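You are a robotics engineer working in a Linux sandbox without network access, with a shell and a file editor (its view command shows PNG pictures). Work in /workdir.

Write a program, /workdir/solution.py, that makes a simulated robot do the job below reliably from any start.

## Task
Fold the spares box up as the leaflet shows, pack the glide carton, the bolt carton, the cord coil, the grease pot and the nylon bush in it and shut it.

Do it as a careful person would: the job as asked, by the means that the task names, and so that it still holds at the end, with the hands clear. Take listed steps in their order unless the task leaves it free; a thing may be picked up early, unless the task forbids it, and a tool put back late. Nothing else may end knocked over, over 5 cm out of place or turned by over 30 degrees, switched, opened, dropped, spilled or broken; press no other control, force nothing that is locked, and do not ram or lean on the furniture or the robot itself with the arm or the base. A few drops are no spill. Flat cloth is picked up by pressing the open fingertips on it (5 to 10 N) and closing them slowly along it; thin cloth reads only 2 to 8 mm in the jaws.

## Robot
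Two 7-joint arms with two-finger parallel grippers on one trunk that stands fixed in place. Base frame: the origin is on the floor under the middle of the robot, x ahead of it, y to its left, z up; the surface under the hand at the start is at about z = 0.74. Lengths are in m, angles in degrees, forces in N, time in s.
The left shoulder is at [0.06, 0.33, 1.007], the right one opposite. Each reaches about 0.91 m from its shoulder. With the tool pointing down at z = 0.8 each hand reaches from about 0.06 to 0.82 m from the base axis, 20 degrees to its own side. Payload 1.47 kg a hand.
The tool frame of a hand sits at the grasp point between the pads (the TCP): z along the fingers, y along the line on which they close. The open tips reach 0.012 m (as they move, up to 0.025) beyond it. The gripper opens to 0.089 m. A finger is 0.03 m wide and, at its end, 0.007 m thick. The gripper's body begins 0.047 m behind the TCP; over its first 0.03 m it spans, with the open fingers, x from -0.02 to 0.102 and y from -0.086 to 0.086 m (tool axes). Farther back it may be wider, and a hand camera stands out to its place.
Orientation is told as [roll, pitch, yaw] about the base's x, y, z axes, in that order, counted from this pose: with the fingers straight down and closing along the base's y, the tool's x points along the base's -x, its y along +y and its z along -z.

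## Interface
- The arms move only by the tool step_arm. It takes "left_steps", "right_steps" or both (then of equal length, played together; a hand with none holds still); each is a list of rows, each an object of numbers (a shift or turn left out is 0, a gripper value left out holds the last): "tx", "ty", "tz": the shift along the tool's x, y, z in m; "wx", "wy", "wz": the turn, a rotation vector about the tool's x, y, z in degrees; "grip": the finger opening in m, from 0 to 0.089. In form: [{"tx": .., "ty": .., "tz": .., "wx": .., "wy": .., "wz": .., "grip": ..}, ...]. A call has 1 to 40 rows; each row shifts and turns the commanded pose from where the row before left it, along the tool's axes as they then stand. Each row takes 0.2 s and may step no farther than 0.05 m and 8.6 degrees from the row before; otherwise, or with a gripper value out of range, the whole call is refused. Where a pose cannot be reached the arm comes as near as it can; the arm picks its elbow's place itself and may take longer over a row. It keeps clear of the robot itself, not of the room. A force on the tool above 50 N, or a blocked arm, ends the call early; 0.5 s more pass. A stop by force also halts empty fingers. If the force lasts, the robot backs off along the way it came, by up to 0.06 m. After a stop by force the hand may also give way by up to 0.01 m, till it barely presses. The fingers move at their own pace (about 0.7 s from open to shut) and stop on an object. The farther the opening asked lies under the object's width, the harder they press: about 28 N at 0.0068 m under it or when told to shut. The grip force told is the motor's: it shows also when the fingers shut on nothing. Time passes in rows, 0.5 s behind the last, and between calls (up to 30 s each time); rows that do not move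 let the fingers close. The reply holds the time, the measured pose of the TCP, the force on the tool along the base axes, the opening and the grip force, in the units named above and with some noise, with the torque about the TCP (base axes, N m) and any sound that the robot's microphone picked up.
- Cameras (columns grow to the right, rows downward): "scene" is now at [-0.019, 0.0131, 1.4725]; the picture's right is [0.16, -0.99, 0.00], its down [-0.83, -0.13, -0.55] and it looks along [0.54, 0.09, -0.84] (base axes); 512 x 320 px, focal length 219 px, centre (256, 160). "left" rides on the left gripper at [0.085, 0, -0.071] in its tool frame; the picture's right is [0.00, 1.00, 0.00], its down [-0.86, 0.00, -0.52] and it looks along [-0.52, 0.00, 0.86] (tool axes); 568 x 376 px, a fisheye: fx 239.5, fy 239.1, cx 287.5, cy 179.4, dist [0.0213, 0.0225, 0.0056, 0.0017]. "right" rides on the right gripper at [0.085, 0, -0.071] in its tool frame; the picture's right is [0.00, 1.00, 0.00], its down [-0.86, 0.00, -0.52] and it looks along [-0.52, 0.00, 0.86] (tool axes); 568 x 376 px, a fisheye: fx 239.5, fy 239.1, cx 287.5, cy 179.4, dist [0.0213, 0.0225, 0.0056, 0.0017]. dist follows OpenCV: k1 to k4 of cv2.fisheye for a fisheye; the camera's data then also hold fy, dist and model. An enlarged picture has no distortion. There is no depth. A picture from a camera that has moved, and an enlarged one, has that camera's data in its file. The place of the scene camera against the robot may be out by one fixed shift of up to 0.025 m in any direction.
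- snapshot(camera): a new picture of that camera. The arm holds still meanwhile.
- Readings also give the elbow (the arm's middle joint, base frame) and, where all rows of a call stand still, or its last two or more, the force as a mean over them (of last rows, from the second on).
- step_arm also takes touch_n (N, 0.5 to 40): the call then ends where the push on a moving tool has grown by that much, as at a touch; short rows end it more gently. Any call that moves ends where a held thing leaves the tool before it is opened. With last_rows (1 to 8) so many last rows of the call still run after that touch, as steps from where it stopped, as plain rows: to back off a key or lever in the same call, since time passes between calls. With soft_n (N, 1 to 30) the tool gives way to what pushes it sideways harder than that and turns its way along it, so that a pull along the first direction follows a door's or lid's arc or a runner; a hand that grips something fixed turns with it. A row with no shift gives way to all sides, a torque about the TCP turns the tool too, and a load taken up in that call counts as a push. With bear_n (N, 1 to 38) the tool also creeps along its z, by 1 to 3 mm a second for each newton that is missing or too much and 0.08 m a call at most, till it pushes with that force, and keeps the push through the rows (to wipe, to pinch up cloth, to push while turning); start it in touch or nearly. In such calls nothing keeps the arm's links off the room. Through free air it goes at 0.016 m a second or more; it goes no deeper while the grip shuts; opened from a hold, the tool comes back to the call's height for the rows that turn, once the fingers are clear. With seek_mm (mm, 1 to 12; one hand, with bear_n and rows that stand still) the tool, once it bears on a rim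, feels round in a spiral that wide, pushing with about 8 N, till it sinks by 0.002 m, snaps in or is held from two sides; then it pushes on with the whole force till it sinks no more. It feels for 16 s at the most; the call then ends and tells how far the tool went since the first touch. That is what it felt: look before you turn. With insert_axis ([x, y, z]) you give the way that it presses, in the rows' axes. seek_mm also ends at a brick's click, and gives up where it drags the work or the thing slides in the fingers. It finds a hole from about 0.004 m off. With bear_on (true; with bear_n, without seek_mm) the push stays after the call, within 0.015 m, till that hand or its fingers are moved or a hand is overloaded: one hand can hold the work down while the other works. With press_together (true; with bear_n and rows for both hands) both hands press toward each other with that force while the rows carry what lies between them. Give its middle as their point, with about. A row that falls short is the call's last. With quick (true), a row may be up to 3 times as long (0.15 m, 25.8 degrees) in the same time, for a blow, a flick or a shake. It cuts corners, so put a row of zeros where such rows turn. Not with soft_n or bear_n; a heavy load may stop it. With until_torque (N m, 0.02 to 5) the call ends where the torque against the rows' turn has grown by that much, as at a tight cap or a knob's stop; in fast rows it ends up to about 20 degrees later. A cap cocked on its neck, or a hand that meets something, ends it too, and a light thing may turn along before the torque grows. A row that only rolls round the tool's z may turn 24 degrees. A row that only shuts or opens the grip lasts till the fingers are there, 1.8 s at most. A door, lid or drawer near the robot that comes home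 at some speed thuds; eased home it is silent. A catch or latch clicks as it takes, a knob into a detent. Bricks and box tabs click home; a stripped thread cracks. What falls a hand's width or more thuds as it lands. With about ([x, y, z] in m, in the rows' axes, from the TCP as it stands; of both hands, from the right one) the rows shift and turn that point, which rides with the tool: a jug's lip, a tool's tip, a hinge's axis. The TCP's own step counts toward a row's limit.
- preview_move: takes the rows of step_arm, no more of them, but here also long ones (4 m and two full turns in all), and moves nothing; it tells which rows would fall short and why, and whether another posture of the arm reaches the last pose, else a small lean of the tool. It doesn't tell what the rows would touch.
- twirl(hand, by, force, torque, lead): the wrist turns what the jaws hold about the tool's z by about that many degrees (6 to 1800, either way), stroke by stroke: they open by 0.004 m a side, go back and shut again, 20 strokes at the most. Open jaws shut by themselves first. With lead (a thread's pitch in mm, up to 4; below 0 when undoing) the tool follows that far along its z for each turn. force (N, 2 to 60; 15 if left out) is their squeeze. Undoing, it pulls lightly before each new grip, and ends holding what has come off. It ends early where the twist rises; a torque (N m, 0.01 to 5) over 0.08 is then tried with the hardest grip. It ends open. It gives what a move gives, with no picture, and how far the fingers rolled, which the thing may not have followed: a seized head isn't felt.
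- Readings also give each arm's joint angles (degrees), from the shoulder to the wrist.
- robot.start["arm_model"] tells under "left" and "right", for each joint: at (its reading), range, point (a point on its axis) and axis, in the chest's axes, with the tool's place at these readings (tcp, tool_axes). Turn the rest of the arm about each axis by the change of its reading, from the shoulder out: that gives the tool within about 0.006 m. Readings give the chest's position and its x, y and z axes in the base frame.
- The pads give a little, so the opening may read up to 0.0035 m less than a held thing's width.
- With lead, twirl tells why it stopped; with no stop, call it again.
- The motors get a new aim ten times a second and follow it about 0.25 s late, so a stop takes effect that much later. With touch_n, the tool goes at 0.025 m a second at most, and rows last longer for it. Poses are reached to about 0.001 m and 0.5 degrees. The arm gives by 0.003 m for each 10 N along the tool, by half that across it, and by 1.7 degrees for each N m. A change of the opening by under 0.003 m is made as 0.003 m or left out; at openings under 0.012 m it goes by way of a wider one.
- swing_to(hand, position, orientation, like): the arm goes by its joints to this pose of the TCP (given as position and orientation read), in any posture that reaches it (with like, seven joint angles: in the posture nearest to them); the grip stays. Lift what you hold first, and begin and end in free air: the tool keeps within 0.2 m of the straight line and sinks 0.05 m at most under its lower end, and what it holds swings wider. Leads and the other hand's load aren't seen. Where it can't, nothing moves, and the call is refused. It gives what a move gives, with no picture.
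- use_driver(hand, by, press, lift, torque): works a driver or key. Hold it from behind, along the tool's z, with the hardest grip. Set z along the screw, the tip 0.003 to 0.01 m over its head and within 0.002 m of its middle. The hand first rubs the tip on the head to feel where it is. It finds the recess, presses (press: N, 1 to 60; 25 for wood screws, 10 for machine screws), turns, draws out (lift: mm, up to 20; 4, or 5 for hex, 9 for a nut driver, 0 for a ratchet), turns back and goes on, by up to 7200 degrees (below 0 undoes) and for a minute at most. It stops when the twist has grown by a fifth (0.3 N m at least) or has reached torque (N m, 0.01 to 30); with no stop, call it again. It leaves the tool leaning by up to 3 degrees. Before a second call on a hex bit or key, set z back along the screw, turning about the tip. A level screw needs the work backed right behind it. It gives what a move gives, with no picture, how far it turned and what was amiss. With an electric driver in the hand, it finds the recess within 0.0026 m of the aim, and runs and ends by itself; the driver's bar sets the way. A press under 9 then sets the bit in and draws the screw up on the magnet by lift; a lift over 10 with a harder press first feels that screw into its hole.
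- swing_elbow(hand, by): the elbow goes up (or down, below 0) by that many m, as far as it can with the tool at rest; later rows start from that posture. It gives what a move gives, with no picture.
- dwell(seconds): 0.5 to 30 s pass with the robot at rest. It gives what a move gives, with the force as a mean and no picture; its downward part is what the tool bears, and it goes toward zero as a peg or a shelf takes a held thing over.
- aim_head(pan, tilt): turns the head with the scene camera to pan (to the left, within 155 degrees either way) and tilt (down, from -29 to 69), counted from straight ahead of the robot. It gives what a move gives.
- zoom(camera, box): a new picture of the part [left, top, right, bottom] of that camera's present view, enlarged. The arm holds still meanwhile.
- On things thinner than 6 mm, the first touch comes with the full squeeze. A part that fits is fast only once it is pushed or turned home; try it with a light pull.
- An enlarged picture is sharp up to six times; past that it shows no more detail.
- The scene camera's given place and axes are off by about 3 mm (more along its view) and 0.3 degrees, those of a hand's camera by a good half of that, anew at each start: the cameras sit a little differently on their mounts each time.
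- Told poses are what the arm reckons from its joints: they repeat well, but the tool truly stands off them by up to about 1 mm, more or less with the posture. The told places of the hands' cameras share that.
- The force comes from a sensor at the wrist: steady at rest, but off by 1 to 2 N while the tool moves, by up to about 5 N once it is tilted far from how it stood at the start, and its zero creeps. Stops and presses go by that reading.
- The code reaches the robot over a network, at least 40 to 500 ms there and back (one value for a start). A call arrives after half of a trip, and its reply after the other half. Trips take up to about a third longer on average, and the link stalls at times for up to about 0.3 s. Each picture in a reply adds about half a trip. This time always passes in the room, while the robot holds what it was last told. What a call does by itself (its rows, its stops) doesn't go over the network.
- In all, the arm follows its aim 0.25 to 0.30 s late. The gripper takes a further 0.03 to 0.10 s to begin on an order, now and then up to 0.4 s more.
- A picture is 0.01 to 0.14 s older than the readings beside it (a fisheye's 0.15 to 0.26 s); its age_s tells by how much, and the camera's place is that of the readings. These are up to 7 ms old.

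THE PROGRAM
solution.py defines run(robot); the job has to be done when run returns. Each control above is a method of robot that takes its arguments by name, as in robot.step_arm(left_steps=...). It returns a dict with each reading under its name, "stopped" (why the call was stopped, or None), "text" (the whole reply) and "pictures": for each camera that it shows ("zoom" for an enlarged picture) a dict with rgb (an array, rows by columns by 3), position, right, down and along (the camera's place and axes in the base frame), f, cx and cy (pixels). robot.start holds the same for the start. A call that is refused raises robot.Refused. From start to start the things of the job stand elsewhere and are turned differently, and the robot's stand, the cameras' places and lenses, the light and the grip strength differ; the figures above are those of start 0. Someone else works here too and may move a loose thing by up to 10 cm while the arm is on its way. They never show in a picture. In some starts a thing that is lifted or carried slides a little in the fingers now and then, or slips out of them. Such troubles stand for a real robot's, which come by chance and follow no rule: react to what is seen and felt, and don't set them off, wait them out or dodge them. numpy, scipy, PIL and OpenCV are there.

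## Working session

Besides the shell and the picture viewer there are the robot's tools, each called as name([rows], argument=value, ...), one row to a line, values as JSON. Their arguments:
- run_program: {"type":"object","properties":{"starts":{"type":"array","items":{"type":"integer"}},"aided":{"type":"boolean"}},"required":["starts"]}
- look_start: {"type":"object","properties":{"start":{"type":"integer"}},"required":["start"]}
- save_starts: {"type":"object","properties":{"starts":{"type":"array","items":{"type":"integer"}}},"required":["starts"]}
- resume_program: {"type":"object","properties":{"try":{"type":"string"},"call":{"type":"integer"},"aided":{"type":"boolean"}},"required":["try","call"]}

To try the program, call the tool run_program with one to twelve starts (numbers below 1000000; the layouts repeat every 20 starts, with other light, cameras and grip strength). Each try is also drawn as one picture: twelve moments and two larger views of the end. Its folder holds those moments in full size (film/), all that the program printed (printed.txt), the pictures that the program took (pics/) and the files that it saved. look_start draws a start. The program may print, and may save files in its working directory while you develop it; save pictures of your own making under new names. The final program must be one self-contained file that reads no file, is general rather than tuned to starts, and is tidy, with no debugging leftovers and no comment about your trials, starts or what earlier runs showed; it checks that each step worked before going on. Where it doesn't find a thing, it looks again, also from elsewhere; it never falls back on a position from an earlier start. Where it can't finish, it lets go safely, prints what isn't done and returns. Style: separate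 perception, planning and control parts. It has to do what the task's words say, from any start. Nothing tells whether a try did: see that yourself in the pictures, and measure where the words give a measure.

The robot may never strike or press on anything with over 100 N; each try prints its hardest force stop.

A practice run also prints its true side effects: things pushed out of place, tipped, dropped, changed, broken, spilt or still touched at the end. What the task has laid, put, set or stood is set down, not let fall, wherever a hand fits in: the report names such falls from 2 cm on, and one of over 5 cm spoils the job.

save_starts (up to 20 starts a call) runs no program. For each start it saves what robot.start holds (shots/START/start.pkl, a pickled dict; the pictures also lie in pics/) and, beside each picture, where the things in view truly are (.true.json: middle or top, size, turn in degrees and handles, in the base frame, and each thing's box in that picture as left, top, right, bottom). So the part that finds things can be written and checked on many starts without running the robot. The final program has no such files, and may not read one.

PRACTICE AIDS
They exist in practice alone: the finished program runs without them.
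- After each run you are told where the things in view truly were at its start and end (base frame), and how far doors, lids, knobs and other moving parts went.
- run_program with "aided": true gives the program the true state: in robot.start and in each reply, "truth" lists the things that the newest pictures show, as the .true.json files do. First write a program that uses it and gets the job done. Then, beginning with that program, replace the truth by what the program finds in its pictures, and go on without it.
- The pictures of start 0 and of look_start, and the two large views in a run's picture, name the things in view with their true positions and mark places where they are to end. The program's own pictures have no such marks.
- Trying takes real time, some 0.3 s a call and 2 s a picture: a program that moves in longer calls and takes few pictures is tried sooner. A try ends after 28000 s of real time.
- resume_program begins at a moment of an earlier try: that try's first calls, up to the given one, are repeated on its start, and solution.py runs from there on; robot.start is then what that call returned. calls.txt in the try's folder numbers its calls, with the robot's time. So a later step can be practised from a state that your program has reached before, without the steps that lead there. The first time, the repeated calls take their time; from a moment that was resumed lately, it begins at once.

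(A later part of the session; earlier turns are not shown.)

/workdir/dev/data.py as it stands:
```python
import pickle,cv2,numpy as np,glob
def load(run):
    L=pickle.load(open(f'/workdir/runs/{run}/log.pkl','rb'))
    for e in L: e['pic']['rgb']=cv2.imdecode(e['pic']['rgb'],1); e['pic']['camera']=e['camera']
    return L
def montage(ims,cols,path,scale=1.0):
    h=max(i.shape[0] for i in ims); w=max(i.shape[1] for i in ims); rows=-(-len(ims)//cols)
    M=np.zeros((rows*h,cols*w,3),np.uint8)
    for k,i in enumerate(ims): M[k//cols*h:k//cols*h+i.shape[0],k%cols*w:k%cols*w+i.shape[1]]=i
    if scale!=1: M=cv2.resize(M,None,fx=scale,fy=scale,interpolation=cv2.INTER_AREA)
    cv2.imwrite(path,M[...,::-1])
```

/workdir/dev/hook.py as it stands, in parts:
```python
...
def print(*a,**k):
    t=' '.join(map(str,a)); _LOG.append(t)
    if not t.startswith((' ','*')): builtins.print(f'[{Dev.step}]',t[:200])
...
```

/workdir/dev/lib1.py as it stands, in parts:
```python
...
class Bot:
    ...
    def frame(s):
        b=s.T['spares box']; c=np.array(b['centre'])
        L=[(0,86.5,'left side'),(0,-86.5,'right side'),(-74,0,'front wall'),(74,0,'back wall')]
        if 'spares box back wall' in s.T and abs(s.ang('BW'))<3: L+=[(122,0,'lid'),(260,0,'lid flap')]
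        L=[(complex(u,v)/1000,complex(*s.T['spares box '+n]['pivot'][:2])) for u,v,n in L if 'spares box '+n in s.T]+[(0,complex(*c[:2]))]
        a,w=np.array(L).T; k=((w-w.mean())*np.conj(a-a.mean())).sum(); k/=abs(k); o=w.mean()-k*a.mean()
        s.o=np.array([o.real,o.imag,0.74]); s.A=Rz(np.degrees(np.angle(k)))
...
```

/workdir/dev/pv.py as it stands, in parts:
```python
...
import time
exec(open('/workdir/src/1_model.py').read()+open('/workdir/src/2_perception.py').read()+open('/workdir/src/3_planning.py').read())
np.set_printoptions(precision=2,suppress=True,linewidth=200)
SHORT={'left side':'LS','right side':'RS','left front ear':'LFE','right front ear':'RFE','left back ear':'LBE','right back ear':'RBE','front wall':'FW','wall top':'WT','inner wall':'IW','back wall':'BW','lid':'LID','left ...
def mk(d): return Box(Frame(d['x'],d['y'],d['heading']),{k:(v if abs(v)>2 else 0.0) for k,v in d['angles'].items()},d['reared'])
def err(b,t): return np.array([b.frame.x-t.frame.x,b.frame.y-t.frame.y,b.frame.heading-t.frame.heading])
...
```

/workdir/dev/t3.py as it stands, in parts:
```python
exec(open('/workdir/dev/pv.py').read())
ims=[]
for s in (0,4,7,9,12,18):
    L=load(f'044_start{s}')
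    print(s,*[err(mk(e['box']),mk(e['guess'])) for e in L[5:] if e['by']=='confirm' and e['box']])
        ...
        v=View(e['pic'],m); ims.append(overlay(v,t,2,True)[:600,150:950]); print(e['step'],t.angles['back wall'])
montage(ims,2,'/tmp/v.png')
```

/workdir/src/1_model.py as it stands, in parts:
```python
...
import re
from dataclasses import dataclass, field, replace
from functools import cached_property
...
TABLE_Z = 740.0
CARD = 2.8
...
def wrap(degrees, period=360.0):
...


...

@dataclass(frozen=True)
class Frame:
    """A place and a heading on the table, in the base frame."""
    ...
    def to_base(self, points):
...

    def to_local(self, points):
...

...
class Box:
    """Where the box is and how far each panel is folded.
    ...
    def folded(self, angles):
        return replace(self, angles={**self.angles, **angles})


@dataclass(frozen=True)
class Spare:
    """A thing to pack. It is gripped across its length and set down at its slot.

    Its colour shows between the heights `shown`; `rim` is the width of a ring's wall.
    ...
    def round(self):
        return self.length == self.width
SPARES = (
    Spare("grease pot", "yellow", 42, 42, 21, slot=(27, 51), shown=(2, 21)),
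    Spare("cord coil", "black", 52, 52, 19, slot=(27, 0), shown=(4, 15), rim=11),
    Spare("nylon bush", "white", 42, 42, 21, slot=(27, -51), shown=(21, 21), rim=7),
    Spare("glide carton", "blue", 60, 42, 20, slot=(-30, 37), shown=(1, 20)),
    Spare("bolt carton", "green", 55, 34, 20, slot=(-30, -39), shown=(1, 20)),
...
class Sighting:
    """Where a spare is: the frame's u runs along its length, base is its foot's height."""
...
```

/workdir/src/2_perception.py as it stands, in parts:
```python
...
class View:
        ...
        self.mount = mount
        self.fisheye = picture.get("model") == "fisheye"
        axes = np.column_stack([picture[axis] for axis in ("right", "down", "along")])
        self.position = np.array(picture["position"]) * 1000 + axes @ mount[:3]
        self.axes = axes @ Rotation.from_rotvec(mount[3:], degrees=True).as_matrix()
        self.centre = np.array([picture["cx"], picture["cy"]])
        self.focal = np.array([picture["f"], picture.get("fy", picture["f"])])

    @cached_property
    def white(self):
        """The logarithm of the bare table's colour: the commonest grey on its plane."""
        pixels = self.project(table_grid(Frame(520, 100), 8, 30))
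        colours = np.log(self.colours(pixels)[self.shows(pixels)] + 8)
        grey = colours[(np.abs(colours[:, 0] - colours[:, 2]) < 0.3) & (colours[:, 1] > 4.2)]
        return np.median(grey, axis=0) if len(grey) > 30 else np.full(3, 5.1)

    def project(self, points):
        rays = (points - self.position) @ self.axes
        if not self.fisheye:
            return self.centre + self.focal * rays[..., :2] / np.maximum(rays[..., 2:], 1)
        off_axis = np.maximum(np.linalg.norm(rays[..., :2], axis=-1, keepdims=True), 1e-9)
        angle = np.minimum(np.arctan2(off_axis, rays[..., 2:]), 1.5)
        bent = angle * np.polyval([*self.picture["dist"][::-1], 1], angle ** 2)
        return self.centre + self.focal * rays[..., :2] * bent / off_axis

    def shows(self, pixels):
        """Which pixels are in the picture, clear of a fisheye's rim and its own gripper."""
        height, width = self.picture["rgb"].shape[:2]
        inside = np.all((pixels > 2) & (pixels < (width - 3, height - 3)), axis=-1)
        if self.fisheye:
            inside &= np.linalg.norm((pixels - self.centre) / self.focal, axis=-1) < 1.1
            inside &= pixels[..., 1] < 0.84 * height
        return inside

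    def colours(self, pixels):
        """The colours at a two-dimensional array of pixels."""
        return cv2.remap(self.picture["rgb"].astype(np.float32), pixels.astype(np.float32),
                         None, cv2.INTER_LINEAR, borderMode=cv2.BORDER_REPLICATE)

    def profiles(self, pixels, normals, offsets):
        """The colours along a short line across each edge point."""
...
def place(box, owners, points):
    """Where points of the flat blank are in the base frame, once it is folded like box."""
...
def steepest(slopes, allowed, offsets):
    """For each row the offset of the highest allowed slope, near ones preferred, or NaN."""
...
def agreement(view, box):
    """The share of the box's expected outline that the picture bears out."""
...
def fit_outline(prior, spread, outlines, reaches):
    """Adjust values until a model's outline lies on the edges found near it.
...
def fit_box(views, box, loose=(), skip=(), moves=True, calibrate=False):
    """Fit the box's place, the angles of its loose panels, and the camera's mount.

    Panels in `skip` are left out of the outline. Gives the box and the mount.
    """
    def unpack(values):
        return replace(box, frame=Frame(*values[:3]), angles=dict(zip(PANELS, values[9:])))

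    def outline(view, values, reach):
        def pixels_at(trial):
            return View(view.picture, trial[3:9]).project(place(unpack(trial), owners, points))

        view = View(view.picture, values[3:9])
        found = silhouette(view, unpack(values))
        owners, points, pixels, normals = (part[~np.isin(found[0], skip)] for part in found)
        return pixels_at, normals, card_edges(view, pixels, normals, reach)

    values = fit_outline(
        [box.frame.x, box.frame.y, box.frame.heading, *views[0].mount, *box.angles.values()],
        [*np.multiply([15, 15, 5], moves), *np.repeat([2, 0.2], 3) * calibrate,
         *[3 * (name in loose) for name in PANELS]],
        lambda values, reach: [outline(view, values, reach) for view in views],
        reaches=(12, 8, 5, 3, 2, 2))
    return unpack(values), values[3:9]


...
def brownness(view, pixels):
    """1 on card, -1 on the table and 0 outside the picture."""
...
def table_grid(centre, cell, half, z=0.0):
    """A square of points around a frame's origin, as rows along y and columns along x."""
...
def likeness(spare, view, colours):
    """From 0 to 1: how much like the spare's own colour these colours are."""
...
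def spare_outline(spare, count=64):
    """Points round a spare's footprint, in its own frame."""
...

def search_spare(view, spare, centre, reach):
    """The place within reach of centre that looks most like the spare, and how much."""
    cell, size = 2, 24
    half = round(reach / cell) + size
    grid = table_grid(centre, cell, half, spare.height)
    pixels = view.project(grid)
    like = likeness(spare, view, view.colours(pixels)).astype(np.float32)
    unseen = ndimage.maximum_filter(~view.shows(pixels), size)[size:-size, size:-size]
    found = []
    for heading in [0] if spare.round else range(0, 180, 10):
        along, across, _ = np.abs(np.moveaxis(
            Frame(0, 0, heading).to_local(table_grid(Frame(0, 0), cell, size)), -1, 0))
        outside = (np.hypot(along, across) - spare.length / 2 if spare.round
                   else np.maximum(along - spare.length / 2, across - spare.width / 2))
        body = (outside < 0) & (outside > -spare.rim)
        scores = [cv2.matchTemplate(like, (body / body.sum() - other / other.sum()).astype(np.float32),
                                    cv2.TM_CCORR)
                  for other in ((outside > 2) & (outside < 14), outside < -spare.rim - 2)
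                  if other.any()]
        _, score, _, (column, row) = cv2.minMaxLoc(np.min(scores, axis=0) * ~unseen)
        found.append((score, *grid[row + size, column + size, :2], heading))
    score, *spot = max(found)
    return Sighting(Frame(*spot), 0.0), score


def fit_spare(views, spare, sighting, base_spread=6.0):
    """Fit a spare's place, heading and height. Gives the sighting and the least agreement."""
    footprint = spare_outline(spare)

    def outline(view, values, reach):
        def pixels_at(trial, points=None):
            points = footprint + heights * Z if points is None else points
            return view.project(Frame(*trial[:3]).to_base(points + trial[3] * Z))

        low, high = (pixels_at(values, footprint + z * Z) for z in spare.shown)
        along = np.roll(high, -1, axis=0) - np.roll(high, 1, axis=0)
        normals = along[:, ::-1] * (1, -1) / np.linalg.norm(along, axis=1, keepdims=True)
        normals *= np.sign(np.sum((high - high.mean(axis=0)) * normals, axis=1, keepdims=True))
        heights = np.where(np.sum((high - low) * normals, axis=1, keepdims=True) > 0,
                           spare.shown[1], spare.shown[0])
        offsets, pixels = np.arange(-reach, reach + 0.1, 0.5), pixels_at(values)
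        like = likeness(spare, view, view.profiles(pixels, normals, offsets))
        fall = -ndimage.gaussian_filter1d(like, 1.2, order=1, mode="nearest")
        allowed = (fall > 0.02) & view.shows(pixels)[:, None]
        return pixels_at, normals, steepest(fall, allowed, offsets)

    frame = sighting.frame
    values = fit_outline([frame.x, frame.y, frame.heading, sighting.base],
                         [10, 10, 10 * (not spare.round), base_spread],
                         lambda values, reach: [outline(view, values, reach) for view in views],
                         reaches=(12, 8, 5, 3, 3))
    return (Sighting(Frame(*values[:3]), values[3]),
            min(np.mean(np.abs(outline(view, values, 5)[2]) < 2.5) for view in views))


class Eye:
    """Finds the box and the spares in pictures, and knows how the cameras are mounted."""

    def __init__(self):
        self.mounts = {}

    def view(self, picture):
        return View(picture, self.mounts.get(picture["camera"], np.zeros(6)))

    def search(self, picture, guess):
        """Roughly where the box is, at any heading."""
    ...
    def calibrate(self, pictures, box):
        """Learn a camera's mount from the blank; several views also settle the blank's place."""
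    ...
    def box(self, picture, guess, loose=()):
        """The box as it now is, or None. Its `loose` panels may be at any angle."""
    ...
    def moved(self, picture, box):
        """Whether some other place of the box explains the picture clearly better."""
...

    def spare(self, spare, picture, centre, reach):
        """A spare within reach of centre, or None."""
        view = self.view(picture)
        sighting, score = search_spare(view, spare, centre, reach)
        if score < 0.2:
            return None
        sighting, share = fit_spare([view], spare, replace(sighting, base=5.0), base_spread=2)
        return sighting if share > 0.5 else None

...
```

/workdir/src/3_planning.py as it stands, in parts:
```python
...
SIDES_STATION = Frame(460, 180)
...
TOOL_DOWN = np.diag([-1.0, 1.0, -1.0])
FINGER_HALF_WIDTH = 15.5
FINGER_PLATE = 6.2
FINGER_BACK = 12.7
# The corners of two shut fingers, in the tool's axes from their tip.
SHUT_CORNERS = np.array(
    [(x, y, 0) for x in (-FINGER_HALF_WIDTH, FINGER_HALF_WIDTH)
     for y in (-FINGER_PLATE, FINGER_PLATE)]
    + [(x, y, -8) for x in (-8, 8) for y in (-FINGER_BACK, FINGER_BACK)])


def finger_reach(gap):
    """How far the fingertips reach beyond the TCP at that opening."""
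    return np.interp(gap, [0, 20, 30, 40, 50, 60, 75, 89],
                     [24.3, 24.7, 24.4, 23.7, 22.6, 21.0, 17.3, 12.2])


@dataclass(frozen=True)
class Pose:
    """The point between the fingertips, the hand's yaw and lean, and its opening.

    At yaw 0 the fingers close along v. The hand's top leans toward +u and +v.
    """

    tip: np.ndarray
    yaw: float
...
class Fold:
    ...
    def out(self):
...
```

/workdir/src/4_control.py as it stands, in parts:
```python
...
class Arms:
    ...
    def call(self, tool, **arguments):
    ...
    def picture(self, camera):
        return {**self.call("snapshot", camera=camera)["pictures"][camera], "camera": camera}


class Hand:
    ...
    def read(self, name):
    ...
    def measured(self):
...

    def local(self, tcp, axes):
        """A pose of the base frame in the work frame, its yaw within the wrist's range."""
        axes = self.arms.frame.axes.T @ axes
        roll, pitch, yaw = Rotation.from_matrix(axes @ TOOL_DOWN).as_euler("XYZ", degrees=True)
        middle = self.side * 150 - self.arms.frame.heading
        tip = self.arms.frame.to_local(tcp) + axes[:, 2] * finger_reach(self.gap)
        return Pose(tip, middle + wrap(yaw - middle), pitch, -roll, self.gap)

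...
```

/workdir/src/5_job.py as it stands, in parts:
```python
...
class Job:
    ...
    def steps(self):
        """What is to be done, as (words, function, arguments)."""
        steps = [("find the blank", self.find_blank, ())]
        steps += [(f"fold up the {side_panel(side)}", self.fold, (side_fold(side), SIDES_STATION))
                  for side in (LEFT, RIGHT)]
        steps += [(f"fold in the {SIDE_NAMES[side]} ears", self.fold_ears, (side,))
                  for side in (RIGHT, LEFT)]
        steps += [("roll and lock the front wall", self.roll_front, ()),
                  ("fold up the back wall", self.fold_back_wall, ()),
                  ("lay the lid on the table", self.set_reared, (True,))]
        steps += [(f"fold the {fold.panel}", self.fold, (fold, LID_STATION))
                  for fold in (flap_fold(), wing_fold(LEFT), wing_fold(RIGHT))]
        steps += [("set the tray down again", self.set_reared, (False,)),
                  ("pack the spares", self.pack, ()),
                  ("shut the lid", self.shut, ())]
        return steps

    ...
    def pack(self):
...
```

```bash
cd /workdir
python3 - <<'E'
p='src/1_model.py'; s=open(p).read()
s=s.replace('''Spare("nylon bush", "white", 42, 42, 21, slot=(27, -51), shown=(21, 21), rim=7),''','''Spare("nylon bush", "white", 34, 34, 21, slot=(27, -51), shown=(21, 21), rim=5),''')
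s=s.rstrip('\n')+'''


FINGER_HALF_WIDTH = 15.5
FINGER_PLATE = 6.2
FINGER_BACK = 12.7


def finger_reach(gap):
    """How far the fingertips reach beyond the TCP at that opening."""
    return np.interp(gap, [0, 20, 30, 40, 50, 60, 75, 89],
                     [24.3, 24.7, 24.4, 23.7, 22.6, 21.0, 17.3, 12.2])


def finger_blocks(gap):
    """The corners of blocks that enclose the fingers and their links, in the tool's frame."""
    tip = finger_reach(gap)
    spans = [((gap / 2 - 1, gap / 2 + FINGER_BACK + 2), (tip - 42, tip + 1)),
             ((gap / 2 - 4, 70), (-50, tip - 36))]
    return np.array([[(x, side * y, z) for x in (-17, 17) for y in ys for z in zs]
                     for side in (LEFT, RIGHT) for ys, zs in spans])


'''
open(p,'w').write(s)
p='src/3_planning.py'; s=open(p).read()
s=s.replace('''FINGER_HALF_WIDTH = 15.5
FINGER_PLATE = 6.2
FINGER_BACK = 12.7
''','')
a=s.index('def finger_reach'); b=s.index('@dataclass(frozen=True)\nclass Pose')
s=s[:a]+s[b:]
open(p,'w').write(s)
p='src/2_perception.py'; s=open(p).read()
a=s.index('    def shows(self'); b=s.index('    def colours(self')
s=s[:a]+'''    @cached_property
    def clear(self):
        """A mask of the picture without its border, a fisheye's rim and its own gripper."""
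        height, width = self.picture["rgb"].shape[:2]
        pixels = np.dstack(np.meshgrid(np.arange(width), np.arange(height)))
        clear = np.all((pixels > 2) & (pixels < (width - 3, height - 3)), axis=-1)
        if self.fisheye:
            clear &= np.linalg.norm((pixels - self.centre) / self.focal, axis=-1) < 1.1
            clear &= pixels[..., 1] < 0.84 * height
        clear = clear.astype(np.uint8)
        for block in self.picture.get("fingers", ()):
            cv2.fillConvexPoly(clear, cv2.convexHull(self.project(block).astype(np.int32)), 0)
        return clear

    def shows(self, pixels):
        return ndimage.map_coordinates(self.clear, [pixels[..., 1], pixels[..., 0]], order=0) > 0

'''+s[b:]
open(p,'w').write(s)
p='src/4_control.py'; s=open(p).read()
s=s.replace('''        return {**self.call("snapshot", camera=camera)["pictures"][camera], "camera": camera}
''','''        return {**self.call("snapshot", camera=camera)["pictures"][camera], "camera": camera}
''')
s=s.replace('''    def local(self, tcp, axes):''','''    def picture(self):
        """A picture from this hand's camera, with the places of the fingers in front of it."""
        tcp, axes = self.measured()
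        return {**self.arms.picture(self.name), "fingers": tcp + finger_blocks(self.width) @ axes.T}

    def local(self, tcp, axes):''')
open(p,'w').write(s)
E
cat >> dev/pv.py <<'E'
_load=load
def load(run):
    L=_load(run)
    for e in L:
        c=e['camera']
        if c!='scene' and e['tool']=='snapshot':
            r=e['read']; ax=Rotation.from_euler('xyz',r[c+'_orientation'],degrees=True).as_matrix()@TOOL_DOWN
            e['pic']['fingers']=np.array(r[c+'_position'])*1000+finger_blocks(r[c+'_grip_width']*1000)@ax.T
    return L
def tsp(e,sp):
    t=e['truth'].get(sp.name)
    return t and Sighting(Frame(t['centre'][0]*1000,t['centre'][1]*1000,t['yaw']),t['foot_top_z'][0]*1000-TABLE_Z)
def serr(s,t,sp):
    return 'None' if s is None else 'T?' if t is None else f"({s.frame.x-t.frame.x:+.1f},{s.frame.y-t.frame.y:+.1f},{0 if sp.round else wrap(s.frame.heading-t.frame.heading,180):+.0f},b{s.base-t.base:+.0f})"
def sov(view,sp,s,im=None):
    im=view.picture['rgb'].copy() if im is None else im
    for p in view.project(s.frame.to_base(spare_outline(sp,24)+Z*(s.base+sp.shown[1]))): cv2.circle(im,tuple(np.round(p).astype(int).tolist()),1,(255,0,255),-1)
    return im
E
cat > dev/t4.py <<'E'
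exec(open('/workdir/dev/pv.py').read())
ims=[]
for s in (0,1,5,8,13,16):
    L=load(f'045_start{s}'); eye=Eye(); H=[e for e in L[2:] if e['tool']=='snapshot']; o1=o2=o3=''
    v=eye.view(L[0]['pic']); t0=time.time()
    for sp,h in zip(SPARES,H):
        t=tsp(L[0],sp); s0,sc=search_spare(v,sp,Frame(500,-100),220)
        s1,sh=fit_spare([v],sp,replace(s0,base=5.0),2)
        s2,sh2=fit_spare([v,eye.view(h['pic'])],sp,s1)
        o1+=f" {sc:.2f}/{sh:.2f}{serr(s1,t,sp)}"; o2+=f" {sh2:.2f}{serr(s2,t,sp)}"
        if s==1:
            vv=eye.view(h['pic']); im=sov(vv,sp,s2); im[vv.clear==0]//=2; im[vv.clear==0]+=60; ims.append(im)
    print(s,o1,f'{time.time()-t0:.1f}s'); print('   ',o2)
montage(ims,3,'/tmp/v.png')
E
python3 dev/t4.py
```

```text
0  0.89/1.00(-8.1,+1.7,+0,b-5) 0.54/0.84(-1.2,+0.1,+0,b-7) 0.44/0.98(-1.6,-0.2,+0,b-3) 0.87/0.72(-7.3,+1.1,-1,b-6) 0.81/0.72(-6.0,-1.3,-0,b-6) 0.2s
     0.58(-0.8,+0.8,+0,b-2) 0.81(-0.9,-0.9,+0,b-4) 0.97(-0.3,+0.1,+0,b+0) 0.88(-4.9,+0.2,+2,b-9) 0.78(-8.6,-3.0,-0,b-15)
1  0.79/0.81(-5.9,+5.0,+0,b-5) 0.47/0.61(-0.4,+0.2,+0,b-5) 0.49/0.98(-0.3,+1.5,+0,b-3) 0.83/0.70(-5.2,+1.7,-1,b-5) 0.75/0.52(+0.3,+2.6,-0,b-5) 0.3s
     0.61(-2.4,-0.1,+0,b-3) 0.45(-2.8,-0.6,+0,b-5) 0.89(-1.5,-0.8,+0,b-1) 0.75(-7.1,+3.7,-1,b-15) 0.73(-6.0,+1.3,+1,b-9)
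5  0.85/1.00(-5.1,+3.5,+0,b-6) 0.53/0.86(+0.3,+0.8,+0,b-6) 0.51/0.98(-1.2,+1.2,+0,b-3) 0.88/0.70(-6.8,+2.6,+1,b-5) 0.67/0.75(-0.3,+0.7,+1,b-6) 0.2s
     0.81(-1.3,+0.1,+0,b-2) 0.84(-1.2,-0.7,+0,b-4) 0.98(-0.9,+0.4,+0,b-1) 0.75(-4.5,+2.2,+0,b-9) 0.81(-2.1,+0.5,+1,b-3)
8  0.92/1.00(-6.7,+1.6,+0,b-5) 0.46/0.53(+2.2,-1.3,+0,b-5) 0.45/0.95(-0.3,-0.6,+0,b-2) 0.88/0.72(-5.1,+0.8,-1,b-6) 0.83/0.70(-4.2,-2.0,-1,b-5) 0.2s
     0.59(+0.3,+0.3,+0,b-3) 0.61(+1.2,-1.9,+0,b-7) 0.97(+1.2,+1.6,+0,b-0) 0.75(-7.4,+1.7,-1,b-15) 0.77(-7.9,-2.7,-0,b-16)
13  0.91/1.00(-5.8,+1.2,+0,b-6) 0.49/0.62(-0.4,-0.9,+0,b-7) 0.47/0.97(-1.0,-1.5,+0,b-2) 0.85/0.72(-5.1,+0.7,-0,b-6) 0.83/0.72(-4.7,-1.7,+1,b-6) 0.2s
     0.69(+0.4,-0.9,+0,b-1) 0.67(+0.1,-1.7,+0,b-4) 0.95(+1.2,-0.0,+0,b+1) 0.75(-6.2,+1.4,+0,b-11) 0.72(-6.6,-1.9,-0,b-12)
16  0.86/1.00(-6.5,+2.6,+0,b-6) 0.51/0.61(+0.5,+1.4,+0,b-7) 0.47/1.00(-0.8,+0.5,+0,b-2) 0.86/0.72(-5.1,+2.4,+0,b-6) 0.81/0.72(+0.5,+0.9,+0,b-5) 0.2s
     0.67(-1.6,+0.2,+0,b-3) 0.44(-2.6,-0.4,+0,b-4) 0.98(-1.5,-0.6,+0,b-2) 0.75(-5.7,+2.4,+0,b-10) 0.72(-3.4,+0.7,+1,b-5)
```

View /tmp/v.png

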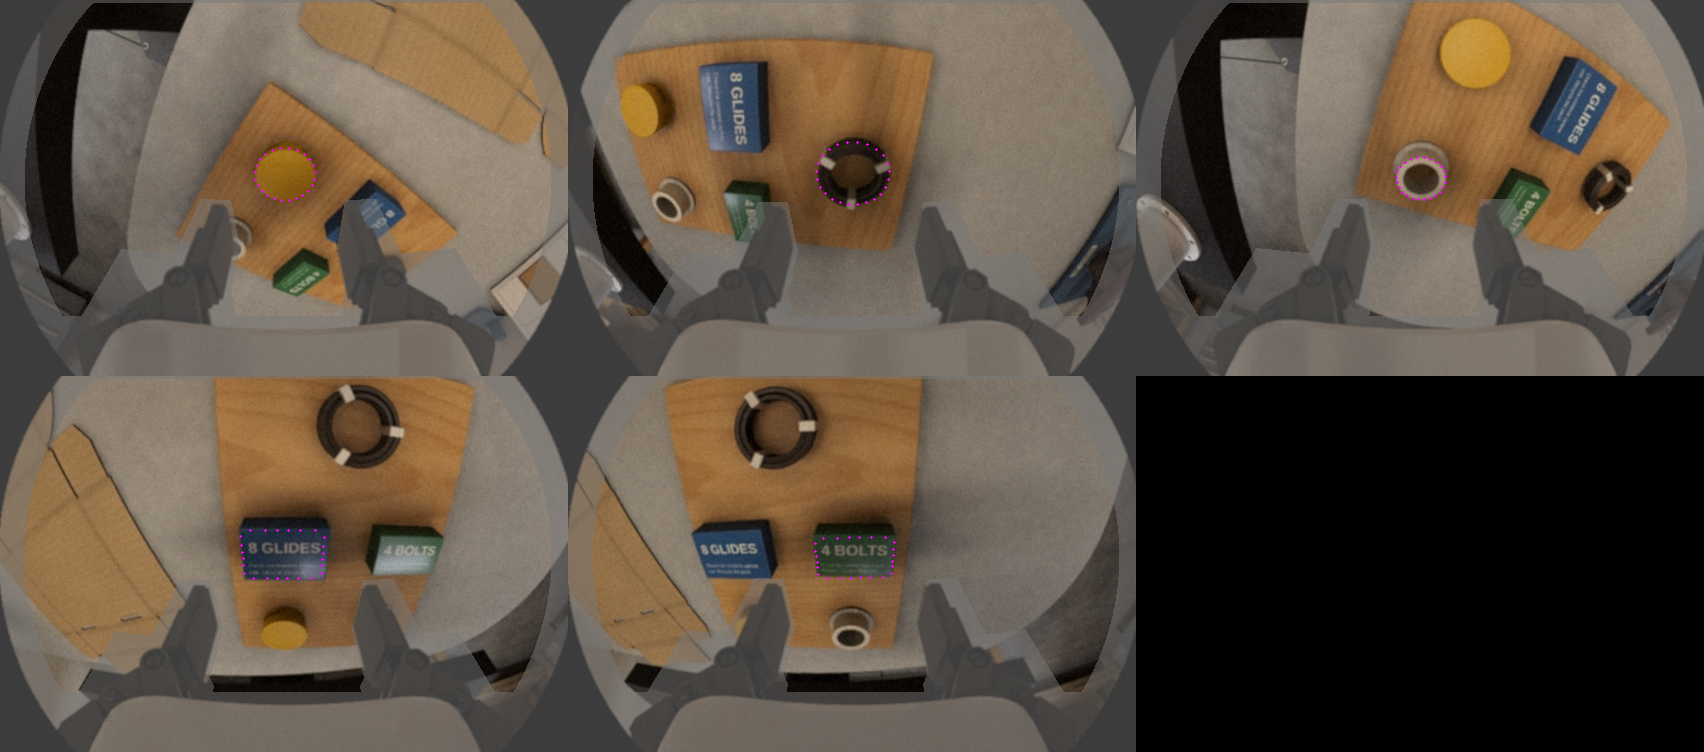

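```bash
cd /workdir && python3 - <<'E'
p='src/1_model.py'; s=open(p).read()
a=s.index('@dataclass(frozen=True)\nclass Spare'); b=s.index('@dataclass(frozen=True)\nclass Sighting')
s=s[:a]+'''@dataclass(frozen=True)
class Spare:
    """A thing to pack. It is gripped end to end and set down at its slot.

    `edge` is the height of its outline as seen from above; `rim` the width of a ring's wall.
    """

    name: str
    colour: str
    length: float
    width: float
    edge: float
    slot: tuple
    rim: float = np.inf

    @property
    def round(self):
        return self.length == self.width


SPARES = (
    Spare("grease pot", "yellow", 42, 42, edge=21, slot=(27, 51)),
    Spare("cord coil", "black", 52, 52, edge=16, slot=(27, 0), rim=11),
    Spare("nylon bush", "white", 34, 34, edge=21, slot=(27, -51), rim=5),
    Spare("glide carton", "blue", 60, 42, edge=20, slot=(-30, 37)),
    Spare("bolt carton", "green", 55, 34, edge=20, slot=(-30, -39)),
)
SPARE_HEIGHT = 21
BOARD = 9.0


'''+s[b:]
open(p,'w').write(s)
p='src/2_perception.py'; s=open(p).read()
s=s.replace("grid = table_grid(centre, cell, half, spare.height)","grid = table_grid(centre, cell, half, base + spare.edge)")
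s=s.replace("def search_spare(view, spare, centre, reach):","def search_spare(view, spare, centre, reach, base):")
s=s.replace("return Sighting(Frame(*spot), 0.0), score","return Sighting(Frame(*spot), base), score")
a=s.index('def fit_spare'); b=s.index('class Eye')
s=s[:a]+'''def spare_edges(view, spare, pixels, normals, reach):
    """How far out along each normal the spare's colour ends; NaN where it does not."""
    offsets = np.arange(-reach - 2, reach + 2.1, 0.5)
    colours = view.profiles(pixels, normals, offsets)
    like = ndimage.uniform_filter1d(likeness(spare, view, colours), 3)
    change = np.linalg.norm(ndimage.gaussian_filter1d(colours, 1.2, axis=1, order=1), axis=2)
    ends = (like[:, :-8] - like[:, 8:] > 0.15) & (like[:, 8:] < 0.4)
    return steepest(change[:, 4:-4], ends, offsets[4:-4])


def fit_spare(views, spare, sighting, base_spread=0.0):
    """Fit a spare by the edges of its top that face away from each camera.

    Gives the sighting and the least share of those edges that a picture bears out.
    """
    top = spare_outline(spare) + spare.edge * Z

    def outline(view, values, reach):
        def pixels_at(trial, points=top):
            return view.project(Frame(*trial[:3]).to_base(points + trial[3] * Z))

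        pixels = pixels_at(values)
        along = np.roll(pixels, -1, axis=0) - np.roll(pixels, 1, axis=0)
        normals = along[:, ::-1] * (1, -1) / np.linalg.norm(along, axis=1, keepdims=True)
        normals *= np.sign(np.sum((pixels - pixels.mean(axis=0)) * normals, axis=1, keepdims=True))
        side_shows = np.sum((pixels_at(values, top - 10 * Z) - pixels) * normals, axis=1) > 0.3
        use = ~side_shows & view.shows(pixels) & view.shows(pixels + 2 * normals)
        return (lambda trial: pixels_at(trial)[use], normals[use],
                spare_edges(view, spare, pixels, normals, reach)[use])

    frame = sighting.frame
    values = fit_outline([frame.x, frame.y, frame.heading, sighting.base],
                         [10, 10, 10 * (not spare.round), base_spread],
                         lambda values, reach: [outline(view, values, reach) for view in views],
                         reaches=(10, 6, 4, 3, 3))
    misses = [outline(view, values, 5)[2] for view in views]
    return (Sighting(Frame(*values[:3]), values[3]),
            min(np.sum(np.abs(miss) < 2) / max(len(miss), 16) for miss in misses))


'''+s[b:]
open(p,'w').write(s)
E
sed -i 's/sp.shown\[1\]/sp.edge/' dev/pv.py
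cat > dev/t4.py <<'E'
exec(open('/workdir/dev/pv.py').read())
ims=[]
for s in (0,1,5,8,13,16):
    L=load(f'045_start{s}'); eye=Eye(); H=[e for e in L[2:] if e['tool']=='snapshot']; o1=o2=o3=''
    v=eye.view(L[0]['pic']); t0=time.time()
    for sp,h in zip(SPARES,H):
        t=tsp(L[0],sp); s0,sc=search_spare(v,sp,Frame(500,-100),220,9.)
        s1,sh=fit_spare([v],sp,s0)
        s2,sh2=fit_spare([v,eye.view(h['pic'])],sp,s1,6)
        s3,sh3=fit_spare([eye.view(h['pic'])],sp,s1)
        o1+=f" {sc:.2f}/{sh:.2f}{serr(s1,t,sp)}"; o2+=f" {sh2:.2f}{serr(s2,t,sp)}";  o3+=f" {sh3:.2f}{serr(s3,t,sp)}"
    print(s,o1,f'{time.time()-t0:.1f}s'); print('   ',o2); print('   ',o3)
E
python3 dev/t4.py
```

```text
0  0.91/0.94(-0.8,+0.8,+0,b+0) 0.52/0.87(+1.3,+0.3,+0,b+0) 0.45/0.94(-0.3,+0.4,+0,b+0) 0.87/1.00(+1.3,+0.2,-0,b+0) 0.80/1.00(+0.8,+0.8,-0,b+0) 0.4s
     0.94(-0.6,+0.7,+0,b-0) 0.68(-0.4,+0.4,+0,b-4) 0.94(-0.3,+0.2,+0,b+0) 1.00(+0.1,+0.1,-0,b-1) 1.00(-1.0,-0.3,-0,b-3)
     1.00(-0.4,+1.0,+0,b+0) 0.68(-1.3,+2.7,+0,b+0) 1.00(-0.4,-0.2,+0,b+0) 1.00(+1.0,+0.1,-0,b+0) 1.00(+0.9,-0.3,+0,b+0)
1  0.79/0.94(+1.7,+1.4,+0,b+0) 0.46/0.83(-0.5,+1.4,+0,b+0) 0.50/1.00(+1.4,+1.9,+0,b+0) 0.81/1.00(+1.8,+1.0,-1,b+0) 0.73/1.00(+0.9,+2.5,-1,b+0) 0.3s
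     0.72(-2.6,+0.3,+0,b-2) 0.50(-1.2,+1.7,+0,b-5) 0.97(-1.5,-0.9,+0,b-2) 1.00(-0.8,+1.8,-1,b-5) 0.74(-1.2,+0.9,-0,b-4)
     1.00(-3.2,+1.4,+0,b+0) 0.64(-2.9,+3.8,+0,b+0) 1.00(-1.8,+0.2,+0,b+0) 0.68(+2.5,+0.3,-1,b+0) 0.70(+1.6,-0.1,-0,b+0)
5  0.87/0.86(+1.8,+1.3,+0,b+0) 0.50/0.90(+1.8,+1.0,+0,b+0) 0.54/1.00(+1.2,+1.7,+0,b+0) 0.87/1.00(+1.9,+1.0,+0,b+0) 0.66/1.00(+2.0,+1.6,+0,b+0) 0.3s
     0.91(-1.7,+0.6,+0,b-0) 0.47(+0.3,+0.9,+0,b-5) 1.00(-1.0,+0.1,+0,b-1) 1.00(+0.7,+0.7,-1,b-0) 0.72(+0.4,+0.8,+0,b-2)
     1.00(-1.8,+0.8,+0,b+0) 0.82(-1.8,+2.9,+0,b+0) 1.00(-1.3,+0.7,+0,b+0) 1.00(+0.5,+0.4,-0,b+0) 0.72(+1.1,+0.4,+0,b+0)
8  0.93/0.80(+2.0,-0.3,+0,b+0) 0.44/0.81(+1.8,-0.7,+0,b+0) 0.47/1.00(+0.4,-0.2,+0,b+0) 0.87/1.00(+2.2,-0.9,-0,b+0) 0.81/1.00(+1.9,+0.4,-0,b+0) 0.3s
     0.83(+0.4,+0.3,+0,b-2) 0.79(+1.1,-0.5,+0,b-6) 1.00(+0.5,+0.6,+0,b-1) 1.00(+0.6,-0.1,-1,b-3) 1.00(+0.6,-0.2,-0,b-2)
     1.00(+1.4,+2.0,+0,b+0) 0.70(+0.2,+3.9,+0,b+0) 1.00(+1.0,+1.5,+0,b+0) 1.00(+2.5,+0.3,-1,b+0) 1.00(+2.1,-0.3,-0,b+0)
13  0.92/0.83(+1.5,-0.8,+0,b+0) 0.48/0.81(+0.6,-0.2,+0,b+0) 0.49/1.00(+0.1,-1.1,+0,b+0) 0.84/1.00(+1.4,-0.8,+0,b+0) 0.81/1.00(+1.4,-0.2,+0,b+0) 0.3s
     0.80(+0.7,-0.7,+0,b-1) 0.72(+0.2,-0.2,+0,b-3) 1.00(+1.2,-0.4,+0,b+1) 1.00(+0.6,-0.3,-0,b-1) 1.00(+0.5,-0.5,+0,b-1)
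     1.00(+0.9,-0.3,+0,b+0) 0.75(-0.4,+2.1,+0,b+0) 1.00(+1.4,-0.9,+0,b+0) 1.00(+0.8,-0.3,-0,b+0) 1.00(+0.6,-0.5,+0,b+0)
16  0.87/0.86(+1.0,+0.8,+0,b+0) 0.50/0.84(+1.4,+1.7,+0,b+0) 0.47/1.00(+0.7,+0.7,+0,b+0) 0.85/1.00(+1.4,+1.1,+0,b+0) 0.79/1.00(+1.8,+1.7,-0,b+0) 0.3s
     0.91(-1.5,+0.5,+0,b-1) 0.25(+0.8,+1.7,+0,b-5) 1.00(-1.8,-1.0,+0,b-1) 1.00(+0.6,+0.8,-0,b-0) 0.72(+0.9,+0.8,+0,b-1)
     1.00(-1.0,+1.3,+0,b+0) 0.74(-2.7,+2.8,+0,b+0) 1.00(-2.2,-0.3,+0,b+0) 1.00(+0.8,+0.7,-0,b+0) 0.72(+1.1,+0.7,+0,b+0)
```

```bash
cd /workdir && sed -i 's/"black", 52, 52, edge=16/"black", 52, 52, edge=12/' src/1_model.py && python3 - <<'E'
p='src/2_perception.py'; s=open(p).read()
a=s.index('def fit_spare'); b=s.index('class Eye')
s=s[:a]+'''def fit_spare(view, spare, sighting):
    """Fit a spare by the edges of its top that face away from the camera.

    Gives the sighting and the share of those edges that the picture bears out.
    """
    top = spare_outline(spare) + (sighting.base + spare.edge) * Z

    def outline(values, reach):
        def pixels_at(trial, points=top):
            return view.project(Frame(*trial).to_base(points))

        pixels = pixels_at(values)
        along = np.roll(pixels, -1, axis=0) - np.roll(pixels, 1, axis=0)
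        normals = along[:, ::-1] * (1, -1) / np.linalg.norm(along, axis=1, keepdims=True)
        normals *= np.sign(np.sum((pixels - pixels.mean(axis=0)) * normals, axis=1, keepdims=True))
        side_shows = np.sum((pixels_at(values, top - 10 * Z) - pixels) * normals, axis=1) > 0.3
        use = ~side_shows & view.shows(pixels) & view.shows(pixels + 2 * normals)
        return [(lambda trial: pixels_at(trial)[use], normals[use],
                 spare_edges(view, spare, pixels, normals, reach)[use])]

    values = fit_outline(astuple(sighting.frame), [10, 10, 10 * (not spare.round)], outline,
                         reaches=(10, 6, 4, 3, 3))
    [(_, _, misses)] = outline(values, 5)
    return (replace(sighting, frame=Frame(*values)),
            np.sum(np.abs(misses) < 2.5) / max(len(misses), 16))


def support(view, spare, frame, box):
    """The height of what a spare stands on: the box's floor, the wooden board or the table."""
    if box.holds(frame):
        return CARD
    around = view.project(frame.to_base(1.4 * spare_outline(spare)))[None]
    return BOARD if brownness(view, around).sum() > 0 else 0.0


'''+s[b:]
a=s.index('    def spare(self')
s=s[:a]+'''    def spare(self, spare, picture, centre, reach, box):
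        """A spare within reach of centre, or None."""
        view = self.view(picture)
        rough, _ = search_spare(view, spare, centre, reach, BOARD / 2)
        base = support(view, spare, rough.frame, box)
        sighting, score = search_spare(view, spare, rough.frame, 10, base)
        sighting, share = fit_spare(view, spare, sighting)
        return sighting if score > 0.2 and share > 0.5 else None


'''
s=s.replace("[box.frame.x, box.frame.y, box.frame.heading, *views[0].mount","[*astuple(box.frame), *views[0].mount")
open(p,'w').write(s)
p='src/1_model.py'; s=open(p).read()
s=s.replace("from dataclasses import dataclass, field, replace","from dataclasses import astuple, dataclass, field, replace")
s=s.replace('''        return replace(self, angles={**self.angles, **angles})
''','''        return replace(self, angles={**self.angles, **angles})

    def holds(self, place):
        """Whether a place is over the box's floor."""
        u, v, _ = self.frame.to_local(place.to_base(np.zeros(3)))
        return abs(u) < 66 and abs(v) < 80
''')
open(p,'w').write(s)
E
cat > dev/t4.py <<'E'
exec(open('/workdir/dev/pv.py').read())
ims=[]; B=Box(Frame(420,185))
for s in (0,1,5,8,13,16):
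    L=load(f'045_start{s}'); eye=Eye(); H=[e for e in L[2:] if e['tool']=='snapshot']; o1=o2=o3=''
    v=eye.view(L[0]['pic']); t0=time.time()
    for sp,h in zip(SPARES,H):
        t=tsp(L[0],sp); s1=eye.spare(sp,L[0]['pic'],Frame(500,-100),220,B); s2=eye.spare(sp,h['pic'],s1.frame,30,B)
        vv=eye.view(h['pic']); sh=fit_spare(vv,sp,s2 or s1)[1]; sc=search_spare(vv,sp,s1.frame,30,9.)[1]
        # paint out
        p=dict(L[0]['pic']); im=p['rgb'].copy(); m=np.zeros(im.shape[:2],np.uint8)
        cv2.fillConvexPoly(m,cv2.convexHull(np.concatenate([v.project(t.frame.to_base(1.35*spare_outline(sp)+z*Z)) for z in(9,30)]).astype(np.int32)),1)
        p['rgb']=cv2.inpaint(im,m,3,cv2.INPAINT_TELEA); f,fs=search_spare(eye.view(p),sp,Frame(500,-100),260,4.5)
        o1+=f" {serr(s1,t,sp)}"; o2+=f" {sc:.2f}/{sh:.2f}{serr(s2,t,sp)}"; o3+=f" {fs:.2f}/{fit_spare(eye.view(p),sp,f)[1]:.2f}"
    print(s,o1,f'{time.time()-t0:.1f}s'); print('   ',o2); print('   false',o3)
E
python3 dev/t4.py
```

```text
0  (-0.8,+0.8,+0,b+0) (+0.0,+0.4,+0,b+0) (-0.3,+0.4,+0,b+0) (+1.3,+0.2,-0,b+0) (+0.8,+0.8,-0,b+0) 0.7s
     0.92/1.00(-0.5,+1.0,+0,b+0) 0.25/0.82(-0.8,-1.3,+0,b+0) 0.52/1.00(-0.4,-0.2,+0,b+0) 0.72/1.00(+1.0,+0.2,-0,b+0) 0.67/1.00(+0.9,-0.3,+0,b+0)
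   false  0.04/0.50 0.20/0.36 0.13/0.53 0.03/0.00 0.00/0.00
1  (+1.7,+1.4,+0,b+0) (-0.8,+1.8,+0,b+0) (+1.4,+1.9,+0,b+0) (+1.8,+1.0,-1,b+0) (+0.9,+2.5,-1,b+0) 0.7s
     0.94/1.00(-3.2,+1.5,+0,b+0) 0.45/0.85(-2.8,+0.7,+0,b+0) 0.58/1.00(-1.9,+0.2,+0,b+0) 0.68/0.81(+2.5,+0.3,-0,b+0) 0.52/0.76(+1.6,-0.0,+0,b+0)
   false  0.05/0.36 0.23/0.26 0.09/0.00 0.05/0.00 0.01/0.03
5  (+1.8,+1.3,+0,b+0) (+0.8,+1.0,+0,b+0) (+1.2,+1.7,+0,b+0) (+1.9,+1.0,+0,b+0) (+2.0,+1.6,+0,b+0) 0.7s
     0.96/1.00(-1.8,+0.8,+0,b+0) 0.34/0.92(-1.9,-1.4,+0,b+0) 0.57/1.00(-1.3,+0.7,+0,b+0) 0.71/1.00(+0.5,+0.4,-0,b+0) 0.48/0.72(+1.1,+0.3,+0,b+0)
   false  0.05/0.39 0.24/0.14 0.08/0.09 0.10/0.76 0.00/0.00
8  (+2.0,-0.3,+0,b+0) (+1.4,-0.6,+0,b+0) (+0.4,-0.2,+0,b+0) (+2.2,-0.9,-0,b+0) (+1.9,+0.4,-0,b+0) 0.7s
     0.94/1.00(+1.4,+2.0,+0,b+0) 0.32/0.87(+0.8,+0.9,+0,b+0) 0.52/1.00(+1.0,+1.5,+0,b+0) 0.76/1.00(+2.5,+0.3,-1,b+0) 0.70/1.00(+2.1,-0.3,-0,b+0)
   false  0.03/0.65 0.21/0.47 0.09/0.14 0.05/0.00 0.00/0.00
13  (+1.5,-0.8,+0,b+0) (+0.3,-0.2,+0,b+0) (+0.1,-1.1,+0,b+0) (+1.4,-0.8,+0,b+0) (+1.4,-0.2,+0,b+0) 0.7s
     0.95/1.00(+0.9,-0.3,+0,b+0) 0.51/0.92(-0.2,-1.2,+0,b+0) 0.50/1.00(+1.4,-0.9,+0,b+0) 0.75/1.00(+0.8,-0.3,-0,b+0) 0.71/1.00(+0.6,-0.5,+0,b+0)
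   false  0.04/0.45 0.19/0.35 0.09/0.15 0.03/0.00 0.00/0.00
16  (+1.0,+0.8,+0,b+0) (+1.0,+1.7,+0,b+0) (+0.7,+0.7,+0,b+0) (+1.4,+1.1,+0,b+0) (+1.8,+1.7,-0,b+0) 0.7s
     0.76/1.00(-1.0,+1.3,+0,b+0) 0.41/0.90(-2.6,-0.9,+0,b+0) 0.62/1.00(-2.2,-0.3,+0,b+0) 0.73/1.00(+0.8,+0.7,-0,b+0) 0.46/0.72(+1.1,+0.7,+1,b+0)
   false  0.05/0.38 0.21/0.47 0.10/0.16 0.04/0.21 0.00/0.00
```

```bash
cd /workdir && cat > dev/t2.py <<'E'
exec(open('/workdir/dev/pv.py').read())
LOOSE={'fold up the left side':['left side'],'fold up the right side':['right side'],'fold in the right ears':['right front ear','right back ear'],'fold in the left ears':['left front ear','left back ear'],'fold up the back wall':['back wall'],'lay the lid on the table':['back wall']}
for s in (0,4,7,9,12,18):
    L=load(f'044_start{s}'); eye=Eye(); t0=time.time()
    b=eye.search(L[0]['pic'],Box(SIDES_STATION)); ok=eye.calibrate([e['pic'] for e in L[1:4]],b); b=eye.box(L[4]['pic'],b)
    print(s,ok,err(b,mk(L[4]['box'])),f'{time.time()-t0:.1f}s'); mv=''; o=''
    for e in L[5:]:
        t=e['box'] and mk(e['box']); g=mk(e['guess']); t0=time.time()
        if e['by']=='survey':
            loose=LOOSE.get(e['step'],[])
            if t is None: t=replace(g,reared=True).folded({'back wall':38})
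            g=replace(t,frame=Frame(t.frame.x+3,t.frame.y-3,t.frame.heading+1)).folded({k:g.angles[k] for k in loose})
            b=eye.box(e['pic'],g,loose)
            if b is None: o+=' NONE:'+e['step']; continue
            d=err(b,t); o+=f" |{np.hypot(*d[:2]):.1f},{d[2]:+.1f} a{agreement(eye.view(e['pic']),b):.2f}{'R' if b.reared else ''}"+''.join(f" {SHORT[k]}{b.angles[k]-t.angles[k]:+.0f}" for k in loose)
        elif t:
            mv+=' '+str(int(eye.moved(e['pic'],t)))+'/'+''.join(str(int(eye.moved(e['pic'],replace(t,frame=Frame(t.frame.x+a,t.frame.y+c,t.frame.heading+h))))) for a,c,h in((15,0,0),(0,-20,3),(-40,50,-10),(70,-60,0)))
    print('  ',o); print('   moved',mv,f'{time.time()-t0:.1f}s')
E
python3 dev/t2.py
```

```text
0 True [-0.66  0.63 -0.2 ] 1.4s
    |2.5,-0.0 a0.86 LS+2 |1.1,-0.3 a0.85 RS-0 |0.2,-0.1 a0.85 RS-1 |1.1,-0.0 a0.85 RFE+1 RBE+1 |1.2,-0.3 a0.84 RFE+2 RBE+1 |1.2,-0.2 a0.84 RFE+1 RBE+1
   moved  0/1111 0/1110 0/1111 0/0111 0/0111 1.1s
4 True [ 0.07 -0.44 -0.04] 1.4s
    |0.6,-0.2 a0.93 LS+1 |1.4,-0.3 a0.85 RS-0 |1.0,-0.4 a0.85 RS+0 |0.2,-0.2 a0.85 RFE+1 RBE+2 |0.5,+0.1 a0.86 LFE+2 LBE+0 |0.7,-0.3 a0.99 |0.8,-0.2 a0.91 BW-0 |1.5,-0.2 a0.89R BW+1
   moved  0/1111 0/0110 0/0111 0/1111 0/1111 0/1101 0/0111 1.3s
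7 True [ 0.72  0.3  -0.05] 1.4s
    |1.2,-0.2 a0.91 LS+0 |0.9,+0.1 a0.87 RS-1 |0.5,+0.2 a0.86 RS+1 |0.6,-0.1 a0.86 RFE+2 RBE-1 |1.1,+0.1 a0.88 LFE+2 LBE+0 |1.3,-0.2 a0.99 |0.4,-0.1 a0.91 BW-0 |1.8,+0.0 a0.91R BW+1
   moved  0/1111 0/1110 0/1111 0/1111 0/1111 0/1110 0/0111 1.4s
9 True [ 2.32 -0.28 -0.23] 1.4s
    |1.0,+0.2 a0.89 LS+0 |1.5,-0.3 a0.85 RS-1 |0.4,+0.1 a0.84 RS+2 |1.8,-0.0 a0.86 RFE+1 RBE+2 |1.5,-0.1 a0.86 LFE+2 LBE+0 |1.0,+0.0 a0.99 |1.2,-0.3 a0.92 BW-1 |1.7,-0.0 a0.88R BW+1
   moved  0/1111 0/1110 0/1111 0/1111 0/0111 0/0011 0/0111 1.3s
12 True [-0.    1.28 -0.33] 1.2s
    |2.1,-0.4 a0.84 LS+1 |1.2,-0.5 a0.85 RS-1 |1.2,-0.3 a0.85 RS+1 |1.5,-0.3 a0.85 RFE+2 RBE+0 |2.0,-0.4 a0.85 LFE+1 LBE+1 |2.0,-0.2 a0.95 |1.9,-0.5 a0.85 BW-1 |3.1,+0.1 a0.75R BW-0
   moved  0/1111 0/0110 0/1111 0/0111 0/1111 1/1110 0/0111 2.7s
18 True [-0.8  -1.5  -0.25] 1.2s
    |1.1,-0.3 a0.97 LS-0 |0.6,-0.5 a0.85 RS+0 |1.1,-0.4 a0.84 RS+1 |0.6,-0.2 a0.84 RFE+2 RBE-0 |1.1,-0.3 a0.85 LFE+3 LBE-1 |0.3,-0.1 a0.99 |0.3,-0.2 a0.89 BW-1 |1.3,-0.1 a0.94R BW+1
   moved  0/1111 0/0110 0/1111 0/1111 0/1111 0/1100 0/0111 1.2s
```

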